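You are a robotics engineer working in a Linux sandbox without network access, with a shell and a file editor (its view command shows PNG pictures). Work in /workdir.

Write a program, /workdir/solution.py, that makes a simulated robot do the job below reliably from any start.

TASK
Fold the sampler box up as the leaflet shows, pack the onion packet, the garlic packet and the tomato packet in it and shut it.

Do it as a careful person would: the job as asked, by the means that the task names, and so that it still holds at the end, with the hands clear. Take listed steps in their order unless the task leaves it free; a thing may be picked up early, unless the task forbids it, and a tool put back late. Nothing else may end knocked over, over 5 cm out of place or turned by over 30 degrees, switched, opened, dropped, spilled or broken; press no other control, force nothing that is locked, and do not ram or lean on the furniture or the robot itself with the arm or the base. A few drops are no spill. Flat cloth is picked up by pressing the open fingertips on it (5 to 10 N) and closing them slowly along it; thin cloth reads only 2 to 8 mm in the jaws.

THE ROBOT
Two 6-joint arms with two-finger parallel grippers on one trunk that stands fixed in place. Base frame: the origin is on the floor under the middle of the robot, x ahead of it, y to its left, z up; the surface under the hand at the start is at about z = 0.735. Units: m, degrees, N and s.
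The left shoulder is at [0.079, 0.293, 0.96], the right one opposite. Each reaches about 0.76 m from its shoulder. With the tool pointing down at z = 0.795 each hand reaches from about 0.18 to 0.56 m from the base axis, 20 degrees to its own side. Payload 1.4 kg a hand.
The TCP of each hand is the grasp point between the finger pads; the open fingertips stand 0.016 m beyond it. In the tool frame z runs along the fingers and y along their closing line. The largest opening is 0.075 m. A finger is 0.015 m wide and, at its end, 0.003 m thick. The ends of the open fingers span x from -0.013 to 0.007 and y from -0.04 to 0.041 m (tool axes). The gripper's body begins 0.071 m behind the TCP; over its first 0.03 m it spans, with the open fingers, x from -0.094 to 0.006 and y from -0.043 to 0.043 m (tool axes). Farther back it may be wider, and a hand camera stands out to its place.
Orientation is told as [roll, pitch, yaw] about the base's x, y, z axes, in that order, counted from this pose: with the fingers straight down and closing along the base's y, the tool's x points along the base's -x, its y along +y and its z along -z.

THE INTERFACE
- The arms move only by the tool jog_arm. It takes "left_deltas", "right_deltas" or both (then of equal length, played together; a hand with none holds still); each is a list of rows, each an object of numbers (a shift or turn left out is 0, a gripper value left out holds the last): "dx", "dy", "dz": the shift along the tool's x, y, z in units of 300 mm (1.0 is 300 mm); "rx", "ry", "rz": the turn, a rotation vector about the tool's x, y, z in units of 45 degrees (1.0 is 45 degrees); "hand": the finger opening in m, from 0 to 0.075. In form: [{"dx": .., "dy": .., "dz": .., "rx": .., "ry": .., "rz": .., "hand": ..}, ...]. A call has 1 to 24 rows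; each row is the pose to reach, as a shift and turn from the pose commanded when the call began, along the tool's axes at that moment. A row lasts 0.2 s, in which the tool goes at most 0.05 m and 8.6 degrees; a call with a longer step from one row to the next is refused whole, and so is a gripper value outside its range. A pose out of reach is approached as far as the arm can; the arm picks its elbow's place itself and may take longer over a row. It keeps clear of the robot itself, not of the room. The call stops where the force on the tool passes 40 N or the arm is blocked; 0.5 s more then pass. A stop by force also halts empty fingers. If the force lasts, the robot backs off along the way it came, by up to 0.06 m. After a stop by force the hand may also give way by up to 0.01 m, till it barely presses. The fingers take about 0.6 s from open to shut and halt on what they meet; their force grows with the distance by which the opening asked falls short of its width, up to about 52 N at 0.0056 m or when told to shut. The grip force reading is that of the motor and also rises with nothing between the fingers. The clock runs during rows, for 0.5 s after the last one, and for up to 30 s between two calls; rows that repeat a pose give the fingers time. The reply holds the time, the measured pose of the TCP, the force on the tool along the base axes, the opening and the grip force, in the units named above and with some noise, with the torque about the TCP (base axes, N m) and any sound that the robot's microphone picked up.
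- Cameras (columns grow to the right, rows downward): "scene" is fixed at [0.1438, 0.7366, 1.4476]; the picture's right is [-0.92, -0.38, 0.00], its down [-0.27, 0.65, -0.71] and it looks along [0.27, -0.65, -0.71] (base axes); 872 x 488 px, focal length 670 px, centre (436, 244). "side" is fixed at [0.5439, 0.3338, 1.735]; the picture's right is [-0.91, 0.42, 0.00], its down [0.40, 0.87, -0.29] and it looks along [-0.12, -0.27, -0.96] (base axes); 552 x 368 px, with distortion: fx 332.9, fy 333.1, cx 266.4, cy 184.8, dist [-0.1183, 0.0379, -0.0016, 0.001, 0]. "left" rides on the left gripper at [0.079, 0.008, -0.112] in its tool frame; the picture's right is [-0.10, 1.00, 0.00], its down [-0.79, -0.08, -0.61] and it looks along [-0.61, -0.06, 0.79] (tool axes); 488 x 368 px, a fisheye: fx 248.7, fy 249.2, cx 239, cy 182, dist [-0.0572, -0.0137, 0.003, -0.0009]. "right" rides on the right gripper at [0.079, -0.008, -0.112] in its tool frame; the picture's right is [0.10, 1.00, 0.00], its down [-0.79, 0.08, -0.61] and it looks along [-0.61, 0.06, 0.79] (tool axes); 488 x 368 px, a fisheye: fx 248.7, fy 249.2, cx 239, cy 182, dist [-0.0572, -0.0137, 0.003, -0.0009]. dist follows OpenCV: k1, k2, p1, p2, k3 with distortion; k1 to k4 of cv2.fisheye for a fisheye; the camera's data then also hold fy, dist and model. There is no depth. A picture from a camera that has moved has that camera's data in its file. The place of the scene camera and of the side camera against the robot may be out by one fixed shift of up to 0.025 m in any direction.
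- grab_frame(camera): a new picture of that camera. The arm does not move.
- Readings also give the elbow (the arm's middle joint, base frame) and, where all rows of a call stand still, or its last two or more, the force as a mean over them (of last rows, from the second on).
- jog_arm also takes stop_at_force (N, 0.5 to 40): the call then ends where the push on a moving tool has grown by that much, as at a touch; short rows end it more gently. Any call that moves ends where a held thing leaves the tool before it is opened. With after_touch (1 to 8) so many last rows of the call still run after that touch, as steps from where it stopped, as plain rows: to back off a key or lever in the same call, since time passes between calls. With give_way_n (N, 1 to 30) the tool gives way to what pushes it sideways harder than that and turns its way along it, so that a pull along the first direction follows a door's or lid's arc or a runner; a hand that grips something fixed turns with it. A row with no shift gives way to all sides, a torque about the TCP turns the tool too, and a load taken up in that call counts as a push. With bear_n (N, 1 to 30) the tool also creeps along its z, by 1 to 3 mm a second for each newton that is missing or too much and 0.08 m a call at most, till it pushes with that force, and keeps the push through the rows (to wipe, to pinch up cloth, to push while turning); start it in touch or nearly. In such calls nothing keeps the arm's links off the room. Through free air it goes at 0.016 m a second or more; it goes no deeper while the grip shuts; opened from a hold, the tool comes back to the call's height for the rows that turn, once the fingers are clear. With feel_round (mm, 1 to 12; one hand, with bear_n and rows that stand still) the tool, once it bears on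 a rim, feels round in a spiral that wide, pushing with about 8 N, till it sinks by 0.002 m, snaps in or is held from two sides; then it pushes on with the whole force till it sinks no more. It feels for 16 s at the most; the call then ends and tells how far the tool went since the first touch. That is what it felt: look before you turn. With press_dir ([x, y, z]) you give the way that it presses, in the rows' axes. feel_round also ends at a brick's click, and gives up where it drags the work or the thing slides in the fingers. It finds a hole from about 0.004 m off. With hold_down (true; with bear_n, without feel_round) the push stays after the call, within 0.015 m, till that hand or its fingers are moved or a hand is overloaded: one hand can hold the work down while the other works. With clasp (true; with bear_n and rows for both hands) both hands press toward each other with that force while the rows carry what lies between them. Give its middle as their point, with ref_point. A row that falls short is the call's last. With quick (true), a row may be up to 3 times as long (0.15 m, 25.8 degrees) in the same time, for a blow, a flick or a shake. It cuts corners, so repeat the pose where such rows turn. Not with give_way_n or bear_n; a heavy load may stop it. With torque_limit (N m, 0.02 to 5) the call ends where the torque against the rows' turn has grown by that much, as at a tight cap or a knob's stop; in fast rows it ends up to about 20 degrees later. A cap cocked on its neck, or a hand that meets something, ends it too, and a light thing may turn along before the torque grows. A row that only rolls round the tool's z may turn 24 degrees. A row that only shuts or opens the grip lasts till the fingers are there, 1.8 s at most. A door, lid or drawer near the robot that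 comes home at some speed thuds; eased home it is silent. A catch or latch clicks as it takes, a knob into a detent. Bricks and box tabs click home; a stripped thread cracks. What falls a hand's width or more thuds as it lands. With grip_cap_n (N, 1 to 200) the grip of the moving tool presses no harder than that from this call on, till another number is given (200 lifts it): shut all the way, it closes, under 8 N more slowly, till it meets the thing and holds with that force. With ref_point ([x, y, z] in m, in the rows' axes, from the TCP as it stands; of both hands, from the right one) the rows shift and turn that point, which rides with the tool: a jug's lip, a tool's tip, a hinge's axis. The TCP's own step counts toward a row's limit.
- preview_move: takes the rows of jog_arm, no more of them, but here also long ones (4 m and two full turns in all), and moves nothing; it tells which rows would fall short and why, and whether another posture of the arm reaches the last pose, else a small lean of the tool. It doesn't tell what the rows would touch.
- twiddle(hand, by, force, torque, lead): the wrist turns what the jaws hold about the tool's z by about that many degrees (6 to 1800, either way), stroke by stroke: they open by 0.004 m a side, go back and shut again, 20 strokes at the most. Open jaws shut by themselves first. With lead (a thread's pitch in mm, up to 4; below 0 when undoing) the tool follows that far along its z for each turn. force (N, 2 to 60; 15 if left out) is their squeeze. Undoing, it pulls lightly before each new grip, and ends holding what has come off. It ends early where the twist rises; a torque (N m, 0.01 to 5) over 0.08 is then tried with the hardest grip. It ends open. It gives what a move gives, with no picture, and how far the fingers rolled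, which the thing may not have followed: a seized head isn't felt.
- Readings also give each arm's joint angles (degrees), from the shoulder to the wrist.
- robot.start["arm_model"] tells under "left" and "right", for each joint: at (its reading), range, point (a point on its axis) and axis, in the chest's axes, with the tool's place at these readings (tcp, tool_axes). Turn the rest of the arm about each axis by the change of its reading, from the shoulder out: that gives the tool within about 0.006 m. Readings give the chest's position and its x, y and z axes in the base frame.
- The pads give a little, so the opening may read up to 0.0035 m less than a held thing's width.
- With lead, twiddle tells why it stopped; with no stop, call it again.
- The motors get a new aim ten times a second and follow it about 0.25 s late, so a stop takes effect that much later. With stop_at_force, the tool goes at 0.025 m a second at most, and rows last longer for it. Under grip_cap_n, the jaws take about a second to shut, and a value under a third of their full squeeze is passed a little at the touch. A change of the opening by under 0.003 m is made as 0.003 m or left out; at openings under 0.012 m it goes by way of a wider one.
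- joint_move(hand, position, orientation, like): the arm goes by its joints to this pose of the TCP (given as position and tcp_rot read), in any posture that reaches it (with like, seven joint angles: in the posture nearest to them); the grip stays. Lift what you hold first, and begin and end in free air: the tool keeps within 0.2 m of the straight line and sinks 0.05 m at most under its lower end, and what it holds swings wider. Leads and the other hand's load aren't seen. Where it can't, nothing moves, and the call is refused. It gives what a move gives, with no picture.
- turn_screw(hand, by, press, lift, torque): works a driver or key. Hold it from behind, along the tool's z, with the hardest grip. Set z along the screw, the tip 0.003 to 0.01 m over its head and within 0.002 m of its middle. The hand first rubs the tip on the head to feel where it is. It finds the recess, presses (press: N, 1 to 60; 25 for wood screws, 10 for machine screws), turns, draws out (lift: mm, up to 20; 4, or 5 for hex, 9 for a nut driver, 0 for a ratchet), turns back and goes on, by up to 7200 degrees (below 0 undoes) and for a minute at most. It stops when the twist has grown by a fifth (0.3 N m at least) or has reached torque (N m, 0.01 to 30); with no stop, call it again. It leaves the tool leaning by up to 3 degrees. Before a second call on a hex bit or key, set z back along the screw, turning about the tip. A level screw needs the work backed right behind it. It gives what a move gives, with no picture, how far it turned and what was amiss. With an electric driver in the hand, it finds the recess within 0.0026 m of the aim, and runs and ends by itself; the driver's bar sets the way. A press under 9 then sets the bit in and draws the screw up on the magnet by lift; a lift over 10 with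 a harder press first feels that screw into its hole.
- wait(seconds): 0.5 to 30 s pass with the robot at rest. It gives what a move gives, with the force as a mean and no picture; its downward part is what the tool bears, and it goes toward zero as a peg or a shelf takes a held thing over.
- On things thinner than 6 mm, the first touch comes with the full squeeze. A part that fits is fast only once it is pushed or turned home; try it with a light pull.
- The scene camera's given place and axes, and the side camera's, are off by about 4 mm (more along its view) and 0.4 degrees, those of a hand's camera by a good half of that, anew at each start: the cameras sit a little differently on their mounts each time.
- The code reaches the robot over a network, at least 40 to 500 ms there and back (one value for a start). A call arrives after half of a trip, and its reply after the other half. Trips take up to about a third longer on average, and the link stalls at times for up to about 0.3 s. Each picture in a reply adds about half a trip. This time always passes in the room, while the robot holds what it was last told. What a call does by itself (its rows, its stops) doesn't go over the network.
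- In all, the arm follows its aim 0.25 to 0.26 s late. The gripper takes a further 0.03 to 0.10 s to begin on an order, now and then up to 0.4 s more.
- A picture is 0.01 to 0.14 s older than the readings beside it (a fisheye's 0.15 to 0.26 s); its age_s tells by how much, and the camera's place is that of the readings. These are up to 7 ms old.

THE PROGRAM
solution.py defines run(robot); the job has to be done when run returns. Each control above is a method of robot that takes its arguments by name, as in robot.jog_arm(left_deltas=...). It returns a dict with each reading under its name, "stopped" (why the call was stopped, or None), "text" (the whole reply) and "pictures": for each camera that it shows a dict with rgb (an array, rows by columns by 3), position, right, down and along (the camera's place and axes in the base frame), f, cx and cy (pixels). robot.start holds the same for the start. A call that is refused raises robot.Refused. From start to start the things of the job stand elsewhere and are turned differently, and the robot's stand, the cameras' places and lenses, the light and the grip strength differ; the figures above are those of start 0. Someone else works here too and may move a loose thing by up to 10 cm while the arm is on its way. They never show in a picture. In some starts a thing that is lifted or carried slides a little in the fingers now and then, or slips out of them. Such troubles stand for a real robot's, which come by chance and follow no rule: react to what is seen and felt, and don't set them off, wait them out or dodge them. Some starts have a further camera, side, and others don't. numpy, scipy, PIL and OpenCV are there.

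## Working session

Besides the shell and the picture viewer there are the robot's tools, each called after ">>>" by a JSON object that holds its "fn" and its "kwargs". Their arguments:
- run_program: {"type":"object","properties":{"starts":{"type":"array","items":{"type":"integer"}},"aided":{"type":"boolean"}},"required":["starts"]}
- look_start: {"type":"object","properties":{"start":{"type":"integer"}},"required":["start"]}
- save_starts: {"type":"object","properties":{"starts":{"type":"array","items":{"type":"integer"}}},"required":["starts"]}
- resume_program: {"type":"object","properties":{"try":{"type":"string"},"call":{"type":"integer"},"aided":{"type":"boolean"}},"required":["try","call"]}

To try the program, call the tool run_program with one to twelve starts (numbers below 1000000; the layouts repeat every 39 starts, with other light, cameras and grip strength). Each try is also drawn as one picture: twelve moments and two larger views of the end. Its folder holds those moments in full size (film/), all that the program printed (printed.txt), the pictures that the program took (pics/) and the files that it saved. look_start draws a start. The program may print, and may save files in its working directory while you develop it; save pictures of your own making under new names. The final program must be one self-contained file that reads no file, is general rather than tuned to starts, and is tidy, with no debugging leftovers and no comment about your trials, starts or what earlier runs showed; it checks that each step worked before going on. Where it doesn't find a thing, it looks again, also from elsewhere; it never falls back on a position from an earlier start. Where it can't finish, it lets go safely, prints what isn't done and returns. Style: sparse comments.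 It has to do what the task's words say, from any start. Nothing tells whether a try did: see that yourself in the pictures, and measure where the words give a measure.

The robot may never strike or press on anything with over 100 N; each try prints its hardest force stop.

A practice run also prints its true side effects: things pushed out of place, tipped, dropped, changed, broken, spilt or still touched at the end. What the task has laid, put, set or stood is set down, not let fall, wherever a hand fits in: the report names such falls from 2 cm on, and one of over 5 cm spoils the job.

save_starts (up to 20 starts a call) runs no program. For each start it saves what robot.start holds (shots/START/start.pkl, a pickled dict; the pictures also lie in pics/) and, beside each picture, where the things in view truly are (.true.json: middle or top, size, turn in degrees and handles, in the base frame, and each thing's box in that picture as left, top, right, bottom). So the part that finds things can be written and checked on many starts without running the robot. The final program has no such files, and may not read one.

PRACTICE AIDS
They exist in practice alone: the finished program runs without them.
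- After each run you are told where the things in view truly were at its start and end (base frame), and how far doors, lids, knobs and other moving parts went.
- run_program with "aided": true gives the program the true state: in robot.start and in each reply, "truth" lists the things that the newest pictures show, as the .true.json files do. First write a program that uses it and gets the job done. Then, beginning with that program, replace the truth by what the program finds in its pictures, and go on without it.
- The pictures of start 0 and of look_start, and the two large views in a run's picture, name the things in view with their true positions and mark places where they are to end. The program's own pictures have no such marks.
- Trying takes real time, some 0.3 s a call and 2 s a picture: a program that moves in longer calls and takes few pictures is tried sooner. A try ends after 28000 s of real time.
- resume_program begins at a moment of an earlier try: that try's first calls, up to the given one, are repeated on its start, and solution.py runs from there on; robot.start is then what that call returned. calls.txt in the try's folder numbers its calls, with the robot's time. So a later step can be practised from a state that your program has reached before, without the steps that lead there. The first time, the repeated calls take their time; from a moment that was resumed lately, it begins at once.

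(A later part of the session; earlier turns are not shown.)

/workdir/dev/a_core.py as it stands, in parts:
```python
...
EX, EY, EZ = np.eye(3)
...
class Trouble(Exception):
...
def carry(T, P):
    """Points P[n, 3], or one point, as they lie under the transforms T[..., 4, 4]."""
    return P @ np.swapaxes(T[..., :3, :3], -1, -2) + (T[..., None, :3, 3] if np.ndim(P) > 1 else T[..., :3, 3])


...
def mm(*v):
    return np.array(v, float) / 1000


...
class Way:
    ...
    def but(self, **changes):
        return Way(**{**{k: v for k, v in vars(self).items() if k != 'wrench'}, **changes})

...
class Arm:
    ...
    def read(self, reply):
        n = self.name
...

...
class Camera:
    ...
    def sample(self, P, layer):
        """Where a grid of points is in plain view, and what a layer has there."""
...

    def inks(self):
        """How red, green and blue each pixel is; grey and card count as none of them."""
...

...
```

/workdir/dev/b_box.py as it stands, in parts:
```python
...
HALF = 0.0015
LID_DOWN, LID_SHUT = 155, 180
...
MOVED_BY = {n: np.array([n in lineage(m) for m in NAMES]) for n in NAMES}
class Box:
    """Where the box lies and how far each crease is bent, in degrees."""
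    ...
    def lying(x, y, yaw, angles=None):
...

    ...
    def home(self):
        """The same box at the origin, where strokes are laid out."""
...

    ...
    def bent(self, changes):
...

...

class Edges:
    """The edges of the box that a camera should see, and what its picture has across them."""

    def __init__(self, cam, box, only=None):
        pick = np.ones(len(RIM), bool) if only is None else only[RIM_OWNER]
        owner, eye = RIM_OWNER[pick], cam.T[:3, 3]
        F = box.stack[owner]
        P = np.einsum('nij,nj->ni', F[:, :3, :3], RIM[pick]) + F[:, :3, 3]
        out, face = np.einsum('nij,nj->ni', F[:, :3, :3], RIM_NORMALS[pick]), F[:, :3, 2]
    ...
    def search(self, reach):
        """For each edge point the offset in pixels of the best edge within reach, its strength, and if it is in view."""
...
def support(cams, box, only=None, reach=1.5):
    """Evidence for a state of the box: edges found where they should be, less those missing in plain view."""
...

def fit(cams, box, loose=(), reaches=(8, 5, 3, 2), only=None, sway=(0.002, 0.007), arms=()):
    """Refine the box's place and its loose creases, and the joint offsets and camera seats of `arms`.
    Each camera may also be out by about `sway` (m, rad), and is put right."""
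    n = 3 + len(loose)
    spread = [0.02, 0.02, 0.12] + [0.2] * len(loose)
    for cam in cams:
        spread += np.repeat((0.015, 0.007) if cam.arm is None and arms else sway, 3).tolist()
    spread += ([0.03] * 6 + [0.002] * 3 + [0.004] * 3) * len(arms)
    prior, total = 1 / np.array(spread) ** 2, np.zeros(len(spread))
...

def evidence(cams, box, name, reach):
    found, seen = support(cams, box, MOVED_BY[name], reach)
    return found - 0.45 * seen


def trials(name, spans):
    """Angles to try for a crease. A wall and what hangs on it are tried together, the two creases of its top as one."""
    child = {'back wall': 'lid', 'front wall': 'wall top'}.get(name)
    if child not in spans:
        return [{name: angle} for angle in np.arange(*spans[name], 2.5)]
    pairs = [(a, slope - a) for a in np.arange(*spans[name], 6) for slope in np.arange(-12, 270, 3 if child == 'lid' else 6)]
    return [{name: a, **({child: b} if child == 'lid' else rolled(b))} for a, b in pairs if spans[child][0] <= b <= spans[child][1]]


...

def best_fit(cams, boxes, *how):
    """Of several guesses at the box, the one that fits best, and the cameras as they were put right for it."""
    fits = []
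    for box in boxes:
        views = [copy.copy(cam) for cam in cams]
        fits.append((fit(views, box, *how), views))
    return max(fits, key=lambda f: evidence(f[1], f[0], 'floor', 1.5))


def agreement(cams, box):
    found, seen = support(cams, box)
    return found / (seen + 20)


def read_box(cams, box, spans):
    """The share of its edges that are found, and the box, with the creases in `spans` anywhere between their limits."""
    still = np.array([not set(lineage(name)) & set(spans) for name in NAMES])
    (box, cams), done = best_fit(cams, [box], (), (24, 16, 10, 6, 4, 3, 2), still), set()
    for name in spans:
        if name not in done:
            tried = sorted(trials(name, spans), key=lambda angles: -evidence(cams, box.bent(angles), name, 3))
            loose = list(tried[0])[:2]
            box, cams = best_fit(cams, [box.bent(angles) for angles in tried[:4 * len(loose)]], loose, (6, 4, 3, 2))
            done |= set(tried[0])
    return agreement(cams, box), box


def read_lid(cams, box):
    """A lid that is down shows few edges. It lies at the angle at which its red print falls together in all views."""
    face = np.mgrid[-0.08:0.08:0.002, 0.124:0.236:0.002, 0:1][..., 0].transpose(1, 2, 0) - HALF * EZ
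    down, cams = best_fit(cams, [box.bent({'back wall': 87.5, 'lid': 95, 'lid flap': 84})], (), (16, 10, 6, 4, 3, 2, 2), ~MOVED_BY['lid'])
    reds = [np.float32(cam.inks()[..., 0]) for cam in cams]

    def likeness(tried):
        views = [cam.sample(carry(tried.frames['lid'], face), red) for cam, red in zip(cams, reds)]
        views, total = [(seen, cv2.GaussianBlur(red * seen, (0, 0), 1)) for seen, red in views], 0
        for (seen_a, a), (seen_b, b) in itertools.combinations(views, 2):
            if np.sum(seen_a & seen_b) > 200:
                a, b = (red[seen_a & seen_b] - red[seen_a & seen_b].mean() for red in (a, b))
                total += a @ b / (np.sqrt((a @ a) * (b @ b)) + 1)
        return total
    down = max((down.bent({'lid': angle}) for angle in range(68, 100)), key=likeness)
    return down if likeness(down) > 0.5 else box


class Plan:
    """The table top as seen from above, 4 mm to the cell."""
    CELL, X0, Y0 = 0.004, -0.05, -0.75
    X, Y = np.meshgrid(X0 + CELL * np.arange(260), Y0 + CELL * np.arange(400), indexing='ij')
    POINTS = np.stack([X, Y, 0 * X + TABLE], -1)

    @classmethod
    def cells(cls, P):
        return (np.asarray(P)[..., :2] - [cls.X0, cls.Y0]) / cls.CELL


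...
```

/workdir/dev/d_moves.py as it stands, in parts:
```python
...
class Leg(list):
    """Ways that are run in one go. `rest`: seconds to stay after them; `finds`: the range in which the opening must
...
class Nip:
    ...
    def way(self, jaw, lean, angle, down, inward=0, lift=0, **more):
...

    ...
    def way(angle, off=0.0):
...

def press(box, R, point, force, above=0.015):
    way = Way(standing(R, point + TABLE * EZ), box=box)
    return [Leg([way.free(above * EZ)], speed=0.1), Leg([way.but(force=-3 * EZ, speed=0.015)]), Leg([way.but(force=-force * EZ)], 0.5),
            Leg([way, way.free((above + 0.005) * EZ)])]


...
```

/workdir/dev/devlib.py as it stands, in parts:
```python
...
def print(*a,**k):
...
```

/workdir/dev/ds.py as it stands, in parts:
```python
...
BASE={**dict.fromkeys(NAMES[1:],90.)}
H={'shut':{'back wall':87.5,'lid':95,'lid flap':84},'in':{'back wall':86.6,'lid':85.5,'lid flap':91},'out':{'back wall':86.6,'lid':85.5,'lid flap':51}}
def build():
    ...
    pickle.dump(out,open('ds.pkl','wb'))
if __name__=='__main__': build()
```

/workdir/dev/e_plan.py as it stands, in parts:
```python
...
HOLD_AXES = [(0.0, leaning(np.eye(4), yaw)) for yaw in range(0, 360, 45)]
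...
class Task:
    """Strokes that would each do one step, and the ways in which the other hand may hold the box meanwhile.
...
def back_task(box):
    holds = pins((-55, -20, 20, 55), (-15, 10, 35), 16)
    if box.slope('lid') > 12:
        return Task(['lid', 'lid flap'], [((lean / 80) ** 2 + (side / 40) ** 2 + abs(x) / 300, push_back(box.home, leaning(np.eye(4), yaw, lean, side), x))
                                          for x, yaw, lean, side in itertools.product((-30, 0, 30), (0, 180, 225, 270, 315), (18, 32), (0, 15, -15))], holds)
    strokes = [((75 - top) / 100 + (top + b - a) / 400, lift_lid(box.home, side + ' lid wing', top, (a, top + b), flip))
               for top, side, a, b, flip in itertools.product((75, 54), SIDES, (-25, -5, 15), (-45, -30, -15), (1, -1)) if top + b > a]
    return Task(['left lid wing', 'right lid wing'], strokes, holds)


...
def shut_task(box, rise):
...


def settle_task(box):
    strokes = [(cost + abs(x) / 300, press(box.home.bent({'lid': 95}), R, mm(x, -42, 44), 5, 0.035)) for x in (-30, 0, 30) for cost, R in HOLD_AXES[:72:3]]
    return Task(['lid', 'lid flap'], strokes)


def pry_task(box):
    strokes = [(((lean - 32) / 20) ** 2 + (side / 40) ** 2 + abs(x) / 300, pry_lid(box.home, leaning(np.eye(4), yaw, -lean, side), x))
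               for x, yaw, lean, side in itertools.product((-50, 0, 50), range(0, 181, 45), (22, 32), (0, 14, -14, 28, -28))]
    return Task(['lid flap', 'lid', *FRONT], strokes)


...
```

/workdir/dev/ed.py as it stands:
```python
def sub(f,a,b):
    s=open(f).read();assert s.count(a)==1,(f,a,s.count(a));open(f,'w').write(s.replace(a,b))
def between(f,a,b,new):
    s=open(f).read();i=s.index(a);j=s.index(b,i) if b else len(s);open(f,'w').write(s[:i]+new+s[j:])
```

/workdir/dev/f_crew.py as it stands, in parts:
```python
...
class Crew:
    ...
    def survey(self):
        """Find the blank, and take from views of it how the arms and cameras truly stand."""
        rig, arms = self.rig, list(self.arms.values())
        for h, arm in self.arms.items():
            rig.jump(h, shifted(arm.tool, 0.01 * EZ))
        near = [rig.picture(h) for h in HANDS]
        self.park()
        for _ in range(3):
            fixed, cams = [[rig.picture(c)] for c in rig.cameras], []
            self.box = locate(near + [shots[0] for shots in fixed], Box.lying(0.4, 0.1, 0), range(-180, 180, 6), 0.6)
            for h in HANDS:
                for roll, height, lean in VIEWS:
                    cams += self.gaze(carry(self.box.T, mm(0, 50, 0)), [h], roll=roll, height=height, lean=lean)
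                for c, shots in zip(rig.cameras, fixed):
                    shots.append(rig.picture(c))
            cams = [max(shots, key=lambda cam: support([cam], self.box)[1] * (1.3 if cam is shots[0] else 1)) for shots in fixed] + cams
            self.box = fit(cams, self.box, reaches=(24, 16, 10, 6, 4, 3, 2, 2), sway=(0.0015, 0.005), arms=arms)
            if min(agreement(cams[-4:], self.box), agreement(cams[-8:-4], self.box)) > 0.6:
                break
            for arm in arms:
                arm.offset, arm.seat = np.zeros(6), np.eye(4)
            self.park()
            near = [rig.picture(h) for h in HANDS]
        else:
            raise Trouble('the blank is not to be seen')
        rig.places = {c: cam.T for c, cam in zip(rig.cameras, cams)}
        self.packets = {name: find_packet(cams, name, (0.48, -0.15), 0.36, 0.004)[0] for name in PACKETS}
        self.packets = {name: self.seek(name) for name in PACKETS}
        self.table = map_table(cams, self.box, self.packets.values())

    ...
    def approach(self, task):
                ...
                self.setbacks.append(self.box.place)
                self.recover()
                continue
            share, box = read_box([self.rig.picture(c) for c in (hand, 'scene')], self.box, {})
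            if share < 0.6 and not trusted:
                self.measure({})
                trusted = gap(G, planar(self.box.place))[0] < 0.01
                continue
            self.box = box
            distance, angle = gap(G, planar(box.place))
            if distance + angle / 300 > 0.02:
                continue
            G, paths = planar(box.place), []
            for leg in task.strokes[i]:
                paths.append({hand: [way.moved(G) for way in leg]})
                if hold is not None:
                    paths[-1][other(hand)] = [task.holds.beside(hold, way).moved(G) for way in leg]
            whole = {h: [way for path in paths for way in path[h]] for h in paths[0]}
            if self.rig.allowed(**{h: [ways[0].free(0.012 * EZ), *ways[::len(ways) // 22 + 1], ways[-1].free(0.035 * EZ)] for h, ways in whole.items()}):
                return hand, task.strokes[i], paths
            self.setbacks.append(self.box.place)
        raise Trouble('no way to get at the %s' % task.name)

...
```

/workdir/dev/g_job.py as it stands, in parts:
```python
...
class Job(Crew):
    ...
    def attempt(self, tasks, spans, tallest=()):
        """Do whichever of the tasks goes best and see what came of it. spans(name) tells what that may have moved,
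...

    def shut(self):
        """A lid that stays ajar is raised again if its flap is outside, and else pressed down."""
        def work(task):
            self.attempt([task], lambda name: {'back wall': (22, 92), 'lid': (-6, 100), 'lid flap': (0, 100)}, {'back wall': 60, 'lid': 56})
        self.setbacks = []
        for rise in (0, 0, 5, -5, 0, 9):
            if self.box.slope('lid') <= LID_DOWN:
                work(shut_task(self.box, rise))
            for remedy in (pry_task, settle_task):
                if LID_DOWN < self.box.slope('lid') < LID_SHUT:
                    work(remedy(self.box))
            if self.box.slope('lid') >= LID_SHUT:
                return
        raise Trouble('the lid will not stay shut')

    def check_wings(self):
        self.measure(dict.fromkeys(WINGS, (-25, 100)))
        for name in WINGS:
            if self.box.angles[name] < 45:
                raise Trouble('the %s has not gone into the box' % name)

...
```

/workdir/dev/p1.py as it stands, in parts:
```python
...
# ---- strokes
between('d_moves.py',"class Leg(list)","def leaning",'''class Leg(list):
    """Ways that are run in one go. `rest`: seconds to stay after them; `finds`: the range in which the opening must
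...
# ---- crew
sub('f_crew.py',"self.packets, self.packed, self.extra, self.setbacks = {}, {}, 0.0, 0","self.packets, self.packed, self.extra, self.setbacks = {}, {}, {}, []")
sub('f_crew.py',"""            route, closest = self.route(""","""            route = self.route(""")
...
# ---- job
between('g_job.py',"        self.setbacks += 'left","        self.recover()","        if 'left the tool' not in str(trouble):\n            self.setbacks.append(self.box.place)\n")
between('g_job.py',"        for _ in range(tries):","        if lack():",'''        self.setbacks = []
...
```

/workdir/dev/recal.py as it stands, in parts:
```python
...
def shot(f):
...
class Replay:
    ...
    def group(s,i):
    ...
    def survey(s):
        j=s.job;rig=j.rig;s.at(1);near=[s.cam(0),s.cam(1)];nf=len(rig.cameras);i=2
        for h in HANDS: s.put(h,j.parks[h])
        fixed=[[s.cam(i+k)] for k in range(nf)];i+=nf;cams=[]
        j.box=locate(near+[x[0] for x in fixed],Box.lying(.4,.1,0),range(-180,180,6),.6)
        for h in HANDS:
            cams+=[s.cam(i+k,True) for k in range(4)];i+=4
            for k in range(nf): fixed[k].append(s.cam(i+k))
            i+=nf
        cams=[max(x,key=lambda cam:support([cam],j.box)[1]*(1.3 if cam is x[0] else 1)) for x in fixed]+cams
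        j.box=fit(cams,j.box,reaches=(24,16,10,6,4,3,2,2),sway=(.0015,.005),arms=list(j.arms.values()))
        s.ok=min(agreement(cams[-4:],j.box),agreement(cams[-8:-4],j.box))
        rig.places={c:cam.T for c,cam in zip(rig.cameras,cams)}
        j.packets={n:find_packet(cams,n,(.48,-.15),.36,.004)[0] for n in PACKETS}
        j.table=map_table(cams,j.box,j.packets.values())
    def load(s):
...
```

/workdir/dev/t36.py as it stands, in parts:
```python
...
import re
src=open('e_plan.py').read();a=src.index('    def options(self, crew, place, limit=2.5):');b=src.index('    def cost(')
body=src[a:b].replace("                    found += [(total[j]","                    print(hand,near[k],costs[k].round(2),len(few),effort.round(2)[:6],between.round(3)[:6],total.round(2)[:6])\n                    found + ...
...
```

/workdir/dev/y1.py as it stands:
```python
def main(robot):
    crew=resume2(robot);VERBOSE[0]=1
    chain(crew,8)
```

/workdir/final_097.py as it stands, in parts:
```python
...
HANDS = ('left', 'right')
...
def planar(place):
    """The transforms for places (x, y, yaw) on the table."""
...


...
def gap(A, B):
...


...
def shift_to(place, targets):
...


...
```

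```bash
cd /workdir/dev && cat > pw.py <<'E'
import sys,glob,pickle,re,numpy as np,os
def R(a): a=np.radians(a);return np.array([[np.cos(a),-np.sin(a)],[np.sin(a),np.cos(a)]])
def ext(TT):
    b=TT['sampler box'];xs=[]
    for n in ('onion','garlic','tomato'):
        p=TT[n+' packet'];c=(np.array(p['centre'][:2])-b['centre'][:2])@R(b['yaw']);a=p['yaw']-b['yaw']
        C=c+np.array([(i*.026,j*.044) for i in(-1,1) for j in(-1,1)])@R(a).T
        xs.append((c[0]*1e3,C[:,0].min()*1e3,C[:,0].max()*1e3,(p['centre'][2]-.735)*1e3,c[1]*1e3))
    return sorted(xs)
for d in sorted(glob.glob('/workdir/runs/0[6-9]*_start*')):
    if not os.path.exists(d+'/log.pkl'): continue
    L=open(d+'/log.txt').read().splitlines()
    k=[i for i,l in enumerate(L) if l.startswith('mark 7')]
    if not k: continue
    ts=[float(re.search(r' t (\S+)',l)[1]) for l in L[k[0]:] if l.startswith('> lid ')]
    if not ts: continue
    s,LOG=pickle.load(open(d+'/log.pkl','rb'))[:2];TT={};W=[];x=None
    for e in LOG:
        r=e['r'];TT.update({t['name']:t for t in r.get('truth',[])})
        if r['t']<ts[0]-8:
            try: x=ext(TT);w0=[TT['sampler box %s lid wing'%s]['now'] for s in('left','right')]
            except KeyError: pass
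        elif x: W.append([TT['sampler box %s lid wing'%s]['now'] for s in('left','right')])
    if x: print(d.split('/')[-1].ljust(13),'x',*['%4.0f'%p[0] for p in x],'z',*['%2.0f'%p[3] for p in x],'out %.0f %.0f'%(x[0][1],x[2][2]),'wings %.0f %.0f'%tuple(w0),'max %.0f %.0f'%tuple(np.max(W,0)),'end %.0f %.0f'%tuple(W[-1]),'L%.0f'%TT['sampler box lid']['now'],'strokes',len(ts))
print(TT['onion packet'])
E
python3 pw.py
```

```text
064_start0    x  -56    0   58 z 13 13 13 out -82 87 wings 92 94 max 92 94 end 91 94 L50 strokes 1
074_start14   x  -58    1   56 z 13 13 13 out -86 84 wings 98 92 max 98 92 end 97 91 L95 strokes 1
074_start2    x  -56    2   59 z 13 13 13 out -83 85 wings 95 90 max 95 90 end 93 88 L94 strokes 2
074_start26   x  -47    6   58 z 13 18 13 out -77 88 wings 92 98 max 92 98 end 92 96 L95 strokes 1
074_start4    x  -60    4   64 z 13 13 13 out -90 95 wings 94 95 max 94 95 end 94 93 L95 strokes 2
075_start19   x  -62   -3   59 z 13 13 13 out -89 86 wings 98 97 max 98 97 end 97 97 L95 strokes 1
075_start39   x  -62   -4   57 z 13 13 13 out -89 86 wings 91 94 max 91 94 end 90 93 L49 strokes 2
088_start10   x  -44    8   61 z 13 13 13 out -71 88 wings 89 85 max 89 88 end 88 88 L95 strokes 2
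088_start21   x  -57    4   65 z 13 13 13 out -85 94 wings 91 94 max 91 94 end 90 92 L95 strokes 1
088_start22   x  -54   -2   55 z 13 13 13 out -82 82 wings 96 85 max 96 88 end 95 88 L95 strokes 2
088_start23   x  -57    2   61 z 13 13 13 out -85 88 wings 92 94 max 92 94 end 91 91 L95 strokes 3
088_start28   x  -65   -1   57 z 13 13 13 out -91 84 wings 99 95 max 100 95 end 98 94 L95 strokes 2
088_start3    x  -49    4   62 z 13 13 13 out -78 92 wings 98 97 max 98 97 end 98 96 L95 strokes 1
088_start39   x  -65   -3   59 z 13 13 13 out -92 87 wings 83 91 max 88 91 end 74 90 L51 strokes 8
088_start7    x  -58    0   54 z 13 13 13 out -86 83 wings 86 100 max 88 100 end 88 99 L95 strokes 1
088_start9    x  -60   -3   51 z 13 13 13 out -87 78 wings 98 87 max 98 88 end 97 88 L95 strokes 1
092_start41   x  -63   -3   59 z 13 13 13 out -91 85 wings 87 88 max 88 88 end 88 88 L95 strokes 1
092_start44   x  -64   -5   61 z 13 13 13 out -91 88 wings 92 94 max 92 94 end 91 93 L95 strokes 1
092_start52   x  -58    2   58 z 13 13 13 out -85 86 wings 88 86 max 88 88 end 88 88 L95 strokes 1
092_start55   x  -58    3   60 z 13 13 13 out -86 86 wings 94 89 max 94 89 end 93 89 L95 strokes 1
092_start57   x  -59    1   62 z 13 13 13 out -85 88 wings 88 94 max 88 94 end 88 93 L95 strokes 1
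092_start58   x  -61   -2   60 z 13 13 13 out -88 86 wings 97 96 max 97 96 end 96 95 L95 strokes 2
092_start61   x  -64   -4   60 z 13 13 13 out -91 87 wings 89 94 max 89 94 end 89 94 L95 strokes 1
092_start62   x  -65   -6   56 z 13 13 13 out -94 84 wings 87 84 max 88 88 end 88 88 L95 strokes 1
092_start63   x  -57    3   62 z 13 13 13 out -83 91 wings 87 84 max 88 88 end 88 88 L95 strokes 1
092_start66   x  -62   -2   63 z 13 13 13 out -93 90 wings 96 95 max 96 95 end 95 94 L95 strokes 1
092_start76   x  -65   -5   59 z 13 13 13 out -92 85 wings 93 86 max 93 88 end 90 88 L95 strokes 3
092_start78   x  -61   -2   59 z 13 13 13 out -88 86 wings 89 94 max 89 94 end 89 93 L95 strokes 1
094_start120  x  -58    2   57 z 13 13 13 out -84 84 wings 87 94 max 88 94 end 88 94 L95 strokes 1
094_start173  x  -62   -4   54 z 13 13 13 out -89 80 wings 90 92 max 90 92 end 90 91 L95 strokes 1
094_start176  x  -57    2   58 z 13 13 13 out -84 85 wings 89 94 max 89 94 end 89 93 L95 strokes 1
094_start177  x  -56    2   58 z 13 13 13 out -84 86 wings 88 92 max 89 92 end 88 90 L95 strokes 1
094_start181  x  -64   -5   56 z 13 13 13 out -91 83 wings 86 90 max 88 90 end 88 89 L95 strokes 1
094_start182  x  -56    6   66 z 13 13 13 out -82 92 wings 88 92 max 89 92 end 88 89 L95 strokes 1
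094_start184  x  -55    1   61 z 13 13 13 out -82 87 wings 85 89 max 85 89 end -19 88 L91 strokes 8
094_start185  x  -57    2   64 z 13 13 13 out -85 90 wings 90 87 max 90 87 end 89 87 L95 strokes 1
094_start186  x  -61   -3   53 z 13 13 13 out -88 81 wings 94 94 max 94 94 end 93 93 L95 strokes 1
094_start187  x  -60   -1   65 z 13 13 13 out -90 92 wings 90 85 max 90 88 end 89 88 L95 strokes 1
094_start188  x  -59    0   61 z 13 13 13 out -87 88 wings 95 90 max 95 90 end 94 89 L95 strokes 1
094_start189  x  -66   -7   54 z 13 13 13 out -94 80 wings 91 92 max 91 92 end 90 91 L95 strokes 2
095_start184  x  -64   -8   51 z 13 13 13 out -90 78 wings 96 90 max 96 90 end 95 89 L95 strokes 1
096_start57   x  -54    9   65 z 13 13 13 out -80 91 wings 88 94 max 88 94 end 88 93 L95 strokes 1
{'name': 'onion packet', 'centre': [0.299, 0.043, 0.748], 'size': [0.052, 0.088, 0.02], 'yaw': 32.0, 'tilt': 0, 'foot_top_z': [0.738, 0.758]}
```

```bash
cd /workdir/dev && cat > ds2.py <<'E'
from ds import *
def devsets():
    for d in sorted(glob.glob('/workdir/runs/1[0-9][0-9]_start*')):
        if not os.path.exists(d+'/log.pkl'): continue
        st,LOG,CAMS,MEAS=pickle.load(open(d+'/log.pkl','rb'))
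        fs=[f for f in sorted(glob.glob(d+'/pics/*.png'),key=lambda f:int(os.path.basename(f).split('_')[0])) if not os.path.basename(f).startswith('000_')]
        fs=fs[len(fs)-len(CAMS):]
        for m in MEAS:
            T=m['truth']
            if 'lid' not in m['spans'] or 'sampler box lid' not in T: continue
            slope=T['sampler box lid']['now']+T['sampler box back wall']['now']
            if slope<155: continue
            cams=[]
            for i in m['cams']:
                c=CAMS[i];assert c['name'] in fs[i],(d,i)
                cam=Camera(shot(fs[i]));cam.T=c['T'];cam.links=c['links']
                if c['mount'] is not None: cam.arm,cam.mount=c['name'],c['mount']
                cams.append(cam)
            yield d.split('/')[-1],slope,m['place'],cams,T['sampler box']
def olds():
    last=None
    for run,g,lab,places in pickle.load(open('ds.pkl','rb')):
        if run!=last: r=Replay(run).load();last=run
        cams=r.group(g)
        for c in cams:
            if c.arm is not None: c.arm=c.arm.name
        yield run,{'shut':182.8,'?':168}.get(lab,172),places[0],cams,None
if __name__=='__main__':
    D=list(devsets())+list(olds());pickle.dump(D,open('ds2.pkl','wb'));print(len(D),[(x[0][:3],round(x[1]),len(x[3])) for x in D[:34]])
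E
python3 ds2.py
cat > pc5.py <<'E'
from ds import *
from multiprocessing import Pool
face = np.mgrid[-0.08:0.08:0.002, 0.124:0.236:0.002, 0:1][..., 0].transpose(1, 2, 0) - HALF * EZ
def likeness(cams,reds,tried):
    views = [cam.sample(carry(tried.frames['lid'], face), red) for cam, red in zip(cams, reds)]
    views, total = [(seen, cv2.GaussianBlur(red * seen, (0, 0), 1)) for seen, red in views], 0
    for (seen_a, a), (seen_b, b) in itertools.combinations(views, 2):
        if np.sum(seen_a & seen_b) > 200:
            a, b = (red[seen_a & seen_b] - red[seen_a & seen_b].mean() for red in (a, b))
            total += a @ b / (np.sqrt((a @ a) * (b @ b)) + 1)
    return total
def sweep(cams,reds,b): return max((likeness(cams,reds,b.bent({'lid':a})),a) for a in range(68,100))
D=pickle.load(open('ds2.pkl','rb'))
def one(k):
    run,slope,place,cams,t=D[k];reds=[np.float32(cam.inks()[..., 0]) for cam in cams];out={}
    b0=Box.lying(*place,{**BASE,'back wall':87.5,'lid':95,'lid flap':84,'left lid wing':93,'right lid wing':93})
    R=(16,10,6,4,3,2,2);P={}
    b,v=best_fit(cams,[b0],(),R,~MOVED_BY['lid']);out['still']=sweep(v,reds,b);P['still']=b.place
    b2,v2=best_fit(cams,[b0.bent({'lid':out['still'][1]})],(),R,~MOVED_BY['lid flap']);out['again']=sweep(v2,reds,b2);P['again']=b2.place
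    F=[best_fit(cams,[b0.bent({'lid':a})],(),R,~MOVED_BY['lid flap']) for a in (75,84,95)]
    S=[sweep(v,reds,b) for b,v in F];out['three']=max(S);P['three']=F[S.index(max(S))][0].place
    out['raw']=sweep(cams,reds,b)
    return run,slope,out,P,t
if __name__=='__main__':
    with Pool(2) as p: R=p.map(one,range(len(D)))
    for k in R[0][2]:
        e=np.array([x[2][k][1]+87.5-x[1] for x in R]);sh=np.array([x[1]>181 for x in R])
        print(k,'shut',np.round(np.sort(e[sh])[[0,1,2,-3,-2,-1]]),'ajar',np.round(e[~sh]).astype(int))
        if k!='raw': print('   ',*[','.join('%.0f'%v for v in (x[3][k][:2]-x[4]['centre'][:2])*1e3) for x in R if x[4]])
E
time python3 pc5.py
```

```text
98 [('102', 183, 6), ('103', 183, 6), ('104', 169, 6), ('104', 169, 6), ('104', 170, 6), ('104', 169, 6), ('104', 179, 6), ('104', 176, 6), ('104', 179, 6), ('104', 178, 6), ('104', 179, 6), ('104', 176, 6), ('104', 179, 6), ('105', 169, 6), ('106', 168, 6), ('108', 169, 6), ('108', 169, 6), ('108', 173, 6), ('108', 173, 6), ('108', 173, 6), ('108', 182, 6), ('109', 169, 6), ('109', 169, 6), ('109', 169, 6), ('109', 169, 6), ('109', 170, 6), ('109', 170, 6), ('109', 170, 6), ('109', 170, 6), ('109', 170, 6), ('109', 170, 6), ('109', 171, 6), ('109', 171, 6), ('109', 182, 6)]
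still shut [-1. -1. -1.  1.  1.  1.] ajar [ 1  2  2  2  0 -1  0  0  0  0  1  2  1  0  1 -7 -7 -8  4  4  1  1  1  2
  1  2  1  2  0  1 -2 -4 -2 -2  2  2  0  0]
    14,-0 2,2 11,1 10,6 12,1 9,6 13,0 13,-2 13,0 13,-2 13,0 13,-1 13,1 9,9 10,7 12,3 13,2 15,-1 14,-2 15,-2 14,-0 10,5 13,9 11,2 10,7 11,3 10,6 11,3 10,5 11,2 10,5 12,1 11,4 12,0
again shut [-1. -1. -1.  1.  1.  1.] ajar [  0   0   1   1   0  -1   0   0   0   0   1   1   0  -2  -1 -14 -14 -14
   4   2   0   0   0   1   0   1   0   1   0   1  -2  -6  -4  -4   0   2
   0   0]
    12,-1 1,2 10,-1 12,-0 10,-1 11,-0 12,-0 16,-8 11,-0 13,-2 12,-0 15,-7 12,1 11,2 12,0 13,-2 13,-2 16,-5 16,-6 15,-5 13,-1 13,8 9,6 11,1 12,2 12,2 12,1 13,2 12,0 12,1 11,1 13,1 12,1 11,-0
three shut [-1. -1. -1.  1.  1.  1.] ajar [  1   2   2   2   0  -1   0   0   0   0   0   1   1   0  -1 -10  -1 -11
   4   0   0   0   1   1   1   1   0   0   0   0  -2  -6  -4  -2   0   0
   0   0]
    12,-1 1,2 10,2 12,1 10,1 11,0 12,-0 13,-2 12,-0 12,-2 13,0 11,-1 13,1 11,2 11,1 12,-1 13,-1 16,-4 14,-1 15,-5 13,-1 13,7 13,-2 11,1 11,2 12,2 12,1 12,2 12,0 12,1 13,1 13,1 13,-0 12,1
raw shut [-3. -2. -1.  4.  4.  4.] ajar [ 2  2  3  3  2  2  2  2  3  1  3  3  2  2  1  1  1  1  2  3  2  3  2  2
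  2  3  2  2  2  2 -2 -4 -2 -2  2  2  0  2]
real	2m56.222s
user	5m37.559s
sys	0m2.420s
```

```bash
cd /workdir/dev && python3 - <<'E'
from ed import sub,between
between('b_box.py','def evidence','def trials','''def evidence(cams, box, only, reach):
    found, seen = support(cams, box, only, reach)
    return found - 0.45 * seen


''')
between('b_box.py','def best_fit','def agreement','''def best_fit(cams, boxes, searches, loose=(), only=None):
    """The best of the fits from several guesses at the box and several reaches, and the cameras as put right for it."""
    fits = []
    for box, reaches in itertools.product(boxes, searches):
        views = [copy.copy(cam) for cam in cams]
        fits.append((fit(views, box, loose, reaches, only), views))
    return max(fits, key=lambda f: evidence(f[1], f[0], only, 1.5))


''')
sub('b_box.py',"best_fit(cams, [box], (), (24, 16, 10, 6, 4, 3, 2), still), set()","best_fit(cams, [box], [FAR, NEAR], only=still), set()")
sub('b_box.py',"box.bent(angles), name, 3))","box.bent(angles), MOVED_BY[name], 3))")
sub('b_box.py',"tried[:4 * len(loose)]], loose, (6, 4, 3, 2))","tried[:4 * len(loose)]], [NEAR[1:]], loose)")
sub('b_box.py',"def fit(cams, box, loose=(), reaches=(8, 5, 3, 2), only=None","def fit(cams, box, loose, reaches, only=None")
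sub('f_crew.py',"fit(cams, self.box, reaches=(24, 16, 10, 6, 4, 3, 2, 2), sway","fit(cams, self.box, (), (*FAR, 2), sway")
sub('b_box.py','''class Edges:''','''FAR, NEAR = (24, 16, 10, 6, 4, 3, 2), (10, 6, 4, 3, 2)


class Edges:''')
between('b_box.py','def read_lid','class Plan','''def print_agreement(cams, reds, box):
    """How well the red print on the lid falls together in each two views, summed."""
    face = carry(box.frames['lid'], np.mgrid[-80:80:2, 124:236:2, -1.5:-1][..., 0].transpose(1, 2, 0) / 1000)
    views = [cam.sample(face, red) for cam, red in zip(cams, reds)]
    views, total = [(seen, cv2.GaussianBlur(red * seen, (0, 0), 1)) for seen, red in views], 0
    for (seen_a, a), (seen_b, b) in itertools.combinations(views, 2):
        shared = seen_a & seen_b
        if shared.sum() > 200:
            a, b = a[shared] - a[shared].mean(), b[shared] - b[shared].mean()
            total += a @ b / (np.sqrt((a @ a) * (b @ b)) + 1)
    return total


def read_lid(cams, box):
    """A lid that is down shows few edges, so its angle is told by its print."""
    down, reds = box.bent({'back wall': 87.5, 'lid': 95, 'lid flap': 84}), [np.float32(cam.inks()[..., 0]) for cam in cams]
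    for unsure in ('lid', 'lid flap'):
        down, views = best_fit(cams, [down], [FAR[1:], NEAR[1:]], only=~MOVED_BY[unsure])
        score, angle = max((print_agreement(views, reds, down.bent({'lid': angle})), angle) for angle in range(72, 100))
        down = down.bent({'lid': angle})
    return down if score > 0.5 else box


''')
sub('f_crew.py','''            self.box = box
            distance, angle = gap(G, planar(box.place))
            if distance + angle / 300 > 0.02:
                continue
            G, paths = planar(box.place), []''','''            distance, angle = gap(G, planar(box.place))
            if share > 0.6 or distance < 0.01:
                self.box = box
                if distance + angle / 300 > 0.02:
                    continue
            G, paths = planar(self.box.place), []''')
sub('recal.py',"fit(cams,j.box,reaches=","fit(cams,j.box,(),reaches=")
E
cat > la.py <<'E'
# last looks of dev runs: old against new reading
from ds import *
from multiprocessing import Pool
OLD={};exec(open('/workdir/final_097.py').read(),OLD)
def one(d):
    st,LOG,CAMS,MEAS=pickle.load(open(d+'/log.pkl','rb'))
    fs=[f for f in sorted(glob.glob(d+'/pics/*.png'),key=lambda f:int(os.path.basename(f).split('_')[0])) if not os.path.basename(f).startswith('000_')]
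    fs=fs[len(fs)-len(CAMS):];used={i for m in MEAS for i in m['cams']};out=[]
    for i in range(len(CAMS)-1):
        if i in used or CAMS[i]['name'] not in HANDS or CAMS[i+1]['name']!='scene' or i+1 in used or i<16 and d<'/workdir/runs/1': continue
        e=[e for e in LOG if e['r']['t']<=CAMS[i]['t']][-1]
        if not e['box']: continue
        cams=[]
        for k in (i,i+1):
            c=CAMS[k];cam=Camera(shot(fs[k]));cam.T=c['T'];cam.links=c['links']
            if c['mount'] is not None: cam.arm,cam.mount=c['name'],c['mount']
            cams.append(cam)
        b=Box.lying(*e['box'][0],e['box'][1]);t=CAMS[i+1]['truth']['sampler box'];t=np.array([*t['centre'][:2],t['yaw']])
        r=[f(cams,b,{}) for f in (OLD['read_box'],read_box)]
        out.append([[s,*shift_to(t,x.place)*[1e3,1e3,1]] for s,x in r])
    o=np.array(out);m=np.median(o[:,1,1:3],0);err=np.linalg.norm(o[:,:,1:3]-m,axis=-1)
    return d.split('/')[-1],len(o),err.mean(0).round(1),[(tuple(err[k].round().tolist()),tuple(o[k,:,0].round(2).tolist())) for k in range(len(o)) if abs(err[k,0]-err[k,1])>3]
if __name__=='__main__':
    with Pool(2) as p:
        for r in p.imap(one,sorted(glob.glob('/workdir/runs/10[489]_start*')+glob.glob('/workdir/runs/094_start1[78]*'))): print(*r,flush=True)
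E
time python3 la.py
```

```text
094_start173 61 [2.9 2.9] []
094_start176 45 [2.8 2.8] []
094_start177 46 [3.6 3.5] [((7.0, 4.0), (0.73, 0.76))]
094_start181 40 [2.1 2.1] []
094_start182 37 [2.5 2.5] []
094_start184 60 [3.1 3.1] []
094_start185 47 [2.9 2.9] []
094_start186 48 [5.2 5.2] []
094_start187 42 [2.2 2.1] [((6.0, 1.0), (0.75, 0.78))]
094_start188 37 [2.2 2.2] []
094_start189 48 [2.2 2.2] []
104_start30327 12 [4.  3.6] []
108_start30327 15 [3.3 4.2] [((2.0, 15.0), (0.55, 0.6))]
109_start30327 25 [17.5 12.2] [((50.0, 2.0), (0.56, 0.59)), ((46.0, 1.0), (0.68, 0.79)), ((41.0, 2.0), (0.67, 0.79))]
real	1m52.835s
user	3m25.913s
sys	0m4.703s
```

```bash
cd /workdir/dev && python3 - <<'E'
from ed import sub,between
sub('d_moves.py',"def press(box, R, point, force, above=0.015):","def press(box, R, point, force, seconds=0.5, above=0.015):")
sub('d_moves.py',"Leg([way.but(force=-force * EZ)], 0.5),","Leg([way.but(force=-force * EZ)], seconds),")
between('e_plan.py','def settle_task','def pry_task','''def settle_task(box, seconds):
    strokes = [(cost + abs(x) / 300, press(box.home.bent({'lid': 95}), R, mm(x, -42, 44), 6, seconds, 0.035))
               for x in (-30, 0, 30) for cost, R in HOLD_AXES[:72:3]]
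    return Task(['lid', 'lid flap'], strokes)


''')
between('g_job.py','    def shut(self):','    def check_wings','''    def shut(self):
        """A lid may stay ajar with its flap outside, and is raised again, or with a wing on a packet's edge, and is pressed past it."""
        def work(task):
            self.attempt([task], lambda name: {'back wall': (22, 92), 'lid': (-6, 100), 'lid flap': (0, 100)}, {'back wall': 60, 'lid': 56})
        self.setbacks = []
        for rise in (0, 0, 5, -5, 0, 9):
            if self.box.slope('lid') <= LID_DOWN:
                work(shut_task(self.box, rise))
            for seconds in (0, 0.5, 0, 5, 10):
                if LID_DOWN < self.box.slope('lid') < LID_SHUT:
                    work(settle_task(self.box, seconds) if seconds else pry_task(self.box))
            if self.box.slope('lid') >= LID_SHUT:
                return
        raise Trouble('the lid will not stay shut')

''')
E
./mk.sh y1.py st.py; awk '$2>2080 && $2<2112' ../runs/109_start30327/calls.txt | tr '\n' ';'
```

```text
1340 2083.1 s jog_arm;1341 2084.8 s wait;1342 2088.1 s jog_arm;1343 2089.8 s jog_arm;1344 2090.0 s grab_frame;1345 2090.3 s grab_frame;1346 2090.8 s preview_move;1347 2094.8 s jog_arm;1348 2095.0 s grab_frame;1349 2095.3 s grab_frame;1350 2095.6 s grab_frame;1351 2095.8 s grab_frame;1352 2105.3 s preview_move;1353 2109.5 s jog_arm;1354 2109.7 s grab_frame;1355 2109.9 s grab_frame;1356 2110.3 s grab_frame;1357 2110.6 s grab_frame;1358 2111.0 s preview_move;
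```

>>> {"fn": "resume_program", "kwargs": {"try": "109_start30327", "call": 1347, "aided": true}}

```text
start 30327: the program ran to its end; ended at 2302 s after 120 calls; force stops 1, the hardest at 40 N; side effects: none; picture: runs/110_start30327/film.png
truly, at the start (base frame, m): sampler box middle [0.38, 0.166, 0.736], turned -109.0 degrees; onion packet middle [0.49, -0.259, 0.751], turned 44.0 degrees; sampler box inside top [0.381, 0.165, 0.738], turned -109.0 degrees; garlic packet middle [0.55, -0.194, 0.751], turned 47.0 degrees; tomato packet middle [0.609, -0.129, 0.751], turned 50.0 degrees; sampler box right side middle [0.34, 0.052, 0.736], turned to 0.0 degrees (shut 90.0, open 0.0); sampler box right front ear middle [0.25, 0.084, 0.736], turned to -0.0 degrees (shut 90.0, open 0.0); sampler box front wall middle [0.292, 0.197, 0.736], turned to -0.0 degrees (shut 90.0, open 0.0); sampler box wall top middle [0.267, 0.206, 0.736], turned to -0.0 degrees (shut 90.0, open 0.0); sampler box right back ear middle [0.427, 0.022, 0.736], turned to 0.0 degrees (shut 90.0, open 0.0); sampler box inner wall middle [0.242, 0.214, 0.736], turned to -0.0 degrees (shut 90.0, open 0.0); sampler box back wall middle [0.467, 0.135, 0.736], turned to -0.0 degrees (shut 90.0, open 0.0); sampler box left side middle [0.42, 0.279, 0.736], turned to 0.0 degrees (shut 90.0, open 0.0); sampler box left front ear middle [0.33, 0.31, 0.736], turned to -0.0 degrees (shut 90.0, open 0.0); sampler box right lid wing middle [0.516, 0.001, 0.736], turned to 0.0 degrees (shut 90.0, open 0.0); sampler box lid middle [0.55, 0.106, 0.736], turned to -0.0 degrees (shut 90.0, open 0.0)
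truly, at the end (base frame, m): sampler box inside top [0.425, 0.043, 0.738], turned 21.0 degrees; sampler box back wall middle [0.4, 0.107, 0.76], turned to 87.5 degrees (shut 90.0, open 0.0); sampler box lid middle [0.423, 0.048, 0.78], turned to 95.4 degrees (shut 90.0, open 0.0); packet tray middle [0.55, -0.194, 0.74], turned -43.0 degrees; sampler box left lid wing middle [0.34, 0.014, 0.763], turned to 98.7 degrees (shut 90.0, open 0.0); sampler box left side middle [0.335, 0.007, 0.76], turned to 89.8 degrees (shut 90.0, open 0.0); sampler box wall top middle [0.449, -0.02, 0.784], turned to 89.0 degrees (shut 90.0, open 0.0); sampler box right side middle [0.516, 0.077, 0.76], turned to 89.8 degrees (shut 90.0, open 0.0); sampler box front wall middle [0.451, -0.023, 0.76], turned to 89.4 degrees (shut 90.0, open 0.0); sampler box inner wall middle [0.448, -0.016, 0.761], turned to 90.7 degrees (shut 90.0, open 0.0)
truly, parts that move: sampler box right side turns from 90 (shut) to 0 (open) degrees: 0 at the start, 0 to 89.8 on the way, 89.8 at the end; sampler box right front ear turns from 90 (shut) to 0 (open) degrees: -0 at the start, -0 to -0 on the way, -0 at the end; sampler box front wall turns from 90 (shut) to 0 (open) degrees: -0 at the start, -0 to 89.4 on the way, 89.4 at the end; sampler box wall top turns from 90 (shut) to 0 (open) degrees: -0 at the start, -0 to 89.3 on the way, 89 at the end; sampler box right back ear turns from 90 (shut) to 0 (open) degrees: 0 at the start, 0 to 0 on the way, 0 at the end; sampler box inner wall turns from 90 (shut) to 0 (open) degrees: -0 at the start, -0 to 90.7 on the way, 90.7 at the end; sampler box back wall turns from 90 (shut) to 0 (open) degrees: -0 at the start, -0 to 87.5 on the way, 87.5 at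 the end; sampler box left side turns from 90 (shut) to 0 (open) degrees: 0 at the start, 0 to 89.8 on the way, 89.8 at the end
```

```bash
cd /workdir && cut -c1-150 runs/110_start30327/log.txt
```

```text
098_start30327
  =  | off: RB90/0 LF90/0 RF90/0 | 425,43,21 err 13,-1,0 tilt 0 cpu 1.0
  share 0.73 2 439,41,21 425,43,21
> lid flap right z 21,52,-83 x -77,61,19 hold None err 14,-2,0 t 2108.3 cpu 0.4
   jaw 0.0/0.0 g0 e 0,0,0 F 1,2,3 x 0 lag 11 
   jaw 0.0/0.0 g0 e 0,0,-4 F -1,0,-4 x 0 lag 16 
   jaw 0.0/0.0 g0 e 2,-1,2 F -9,2,0 x 0 lag 4 
  = B88/86 L83/82 P84/92 | off: RB90/0 LF90/0 RF90/0 | 425,43,21 err 11,1,0 tilt 0 cpu 10.8
> lid left z 0,-31,-95 x -100,0,0 hold None err 13,-2,0 t 2142.3 cpu 0.4
   jaw 0.0/0.0 g43 e -4,-1,26 F 0,4,15 x 0 lag 49 
   jaw 0.0/0.0 g43 e -3,0,25 F -3,6,18 x 0 lag 61 
   jaw 0.0/0.0 g43 e 1,-1,-1 F -1,1,-2 x 0 lag 15 
  = B88/86 L82/83 P84/92 | off: RB90/0 LF90/0 RF90/0 | 426,42,22 err 12,0,-1 tilt 0 cpu 10.8
> lid flap right z 21,52,-83 x -77,61,19 hold None err 17,-1,0 t 2175.7 cpu 0.4
   jaw 0.0/0.0 g0 e -1,-1,0 F 1,0,2 x 0 lag 11 
   jaw 0.0/0.0 g0 e -1,-1,-5 F -2,-1,-3 x 0 lag 18 
   jaw 0.0/0.0 g0 e 0,0,1 F -8,3,0 x 0 lag 4 
  = B88/86 L83/83 P84/92 | off: RB90/0 RF90/0 | 426,42,22 err 12,1,0 tilt 0 cpu 10.5
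> lid left z 0,-31,-95 x -100,0,0 hold None err 14,-2,0 t 2209.4 cpu 0.4
   jaw 0.0/0.0 g43 e -2,-1,25 F -1,5,14 x 0 lag 49 
   jaw 0.0/0.0 g43 e -3,-2,24 F 0,3,17 x 0 lag 60 LW98
   jaw 0.0/0.0 g44 e -1,1,-4 F 0,0,-3 x 0 lag 19 LW99
  = B88/86 L82/83 P84/92 | off: RB90/0 RF90/0 LW93/99 | 427,41,22 err 11,1,-1 tilt 0 cpu 10.0
> lid left z 0,-31,-95 x -100,0,0 hold None err 14,-3,0 t 2245.7 cpu 0.4
   jaw 0.0/0.0 g43 e -1,-1,24 F 1,3,14 x 0 lag 48 
   jaw 0.0/0.0 g0 e -1,-4,1 F 1,3,17 x 0 lag 42 L95 P84
   jaw 0.0/0.0 g0 e 5,-12,30 F 0,0,-3 x 0 lag 16 L95 P84
  = B88/88 L96/95 P84/84 | off: RB90/0 RF90/0 LW93/99 | 425,42,21 err 13,0,0 tilt 0 cpu 9.8
mark 8 t 2270.1
  = LW81/99 RW85/96 | off: RB90/0 RF90/0 | 425,42,21 err 16,0,0 tilt 0 cpu 2.7
mark 9 t 2283.9
! None LS90 RS90 LB89? LF90? F89 T89 I91 B88 L95 LW99? RW96? P84 t 2283.9
end LS90 RS90 LB89? LF90? F89 T89 I91 B88 L95 LW99? RW96? P84 | 425,42,736,21,0
```

```bash
cd /workdir/dev && ls && cat cmp.py && grep -n "def shut_lid" -A75 e_plan.py
```

```text
__pycache__
a_core.py
b_box.py
c_reach.py
c_table.py
cmp.py
conv.py
d1.txt
d2.txt
d_moves.py
devlib.py
dry.py
ds.pkl
ds.py
ds2.pkl
ds2.py
e_plan.py
ed.py
ev.py
ev2.py
ev3.py
ev4.py
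ev5.py
f_crew.py
fin.py
g_job.py
ht.py
la.py
last.sh
lay.py
lays.pkl
lays.py
lg.sh
m0.py
mk.sh
mont.py
mt.py
off.py
off2.py
old
p1.py
pc.py
pc2.pkl
pc2.py
pc3.py
pc4.py
pc5.py
pk.py
pw.py
rd.py
recal.py
s11_a.py
s11_back.py
s11_bears.py
s11_click.py
s11_ears.py
s11_flap.py
s11_inner.py
s11_lift.py
s11_pack.py
s11_roll.py
s11_sides.py
s11_survey.py
s11_wings.py
s4_sides.py
s4_survey.py
sh.py
sm.py
sq.py
st.py
sv.pkl
sv.py
t10.py
t11.py
t12.py
t13.py
t14.py
t15.py
t16.py
t17.py
t18.py
t19.py
t20.py
t21.py
t22.py
t23.py
t24.py
t25.py
t26.py
t27.py
t28.py
t29.py
t30.py
t31.py
t32.py
t33.py
t34.py
t35.py
t36.py
t37.py
t38.py
t39.py
t40.py
t41.py
t42.py
t43.py
t44.py
t45.py
t46.py
t5.py
t7.py
t8.py
t9.py
thaw.py
thaw2.py
tl.py
tt.py
tv.py
unused.py
x1.py
x2.py
x3.py
x4.py
x5.py
x6.py
x7.py
x8.py
x9.py
x_roll.py
y1.py
y2.py
import glob,numpy as np
A={};exec(open('/workdir/final_097.py').read(),A)
B={};exec(''.join(open(f).read() for f in sorted(glob.glob('/workdir/dev/[a-g]_*.py'))),B)
for ang in ((40,3,55),(52,50,60)):
    L=[]
    for M,more in ((A,()),(B,(0,))):
        b=M['Box'].lying(0,0,0,{**dict.fromkeys(M['NAMES'][1:],90.),**dict(zip(('back wall','lid','lid flap'),ang))})
        L.append([w for leg in M['shut_lid'](b,0,14,0,*more) for w in leg])
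    print(len(L[0]),len(L[1]),max(max(np.abs(a.T-b.T).max(),np.abs(a.force-b.force).max(),abs(a.jaw-b.jaw),np.abs(np.array(a.aid or 0)-np.array(b.aid or 0)).max()) for a,b in zip(*L)))
```

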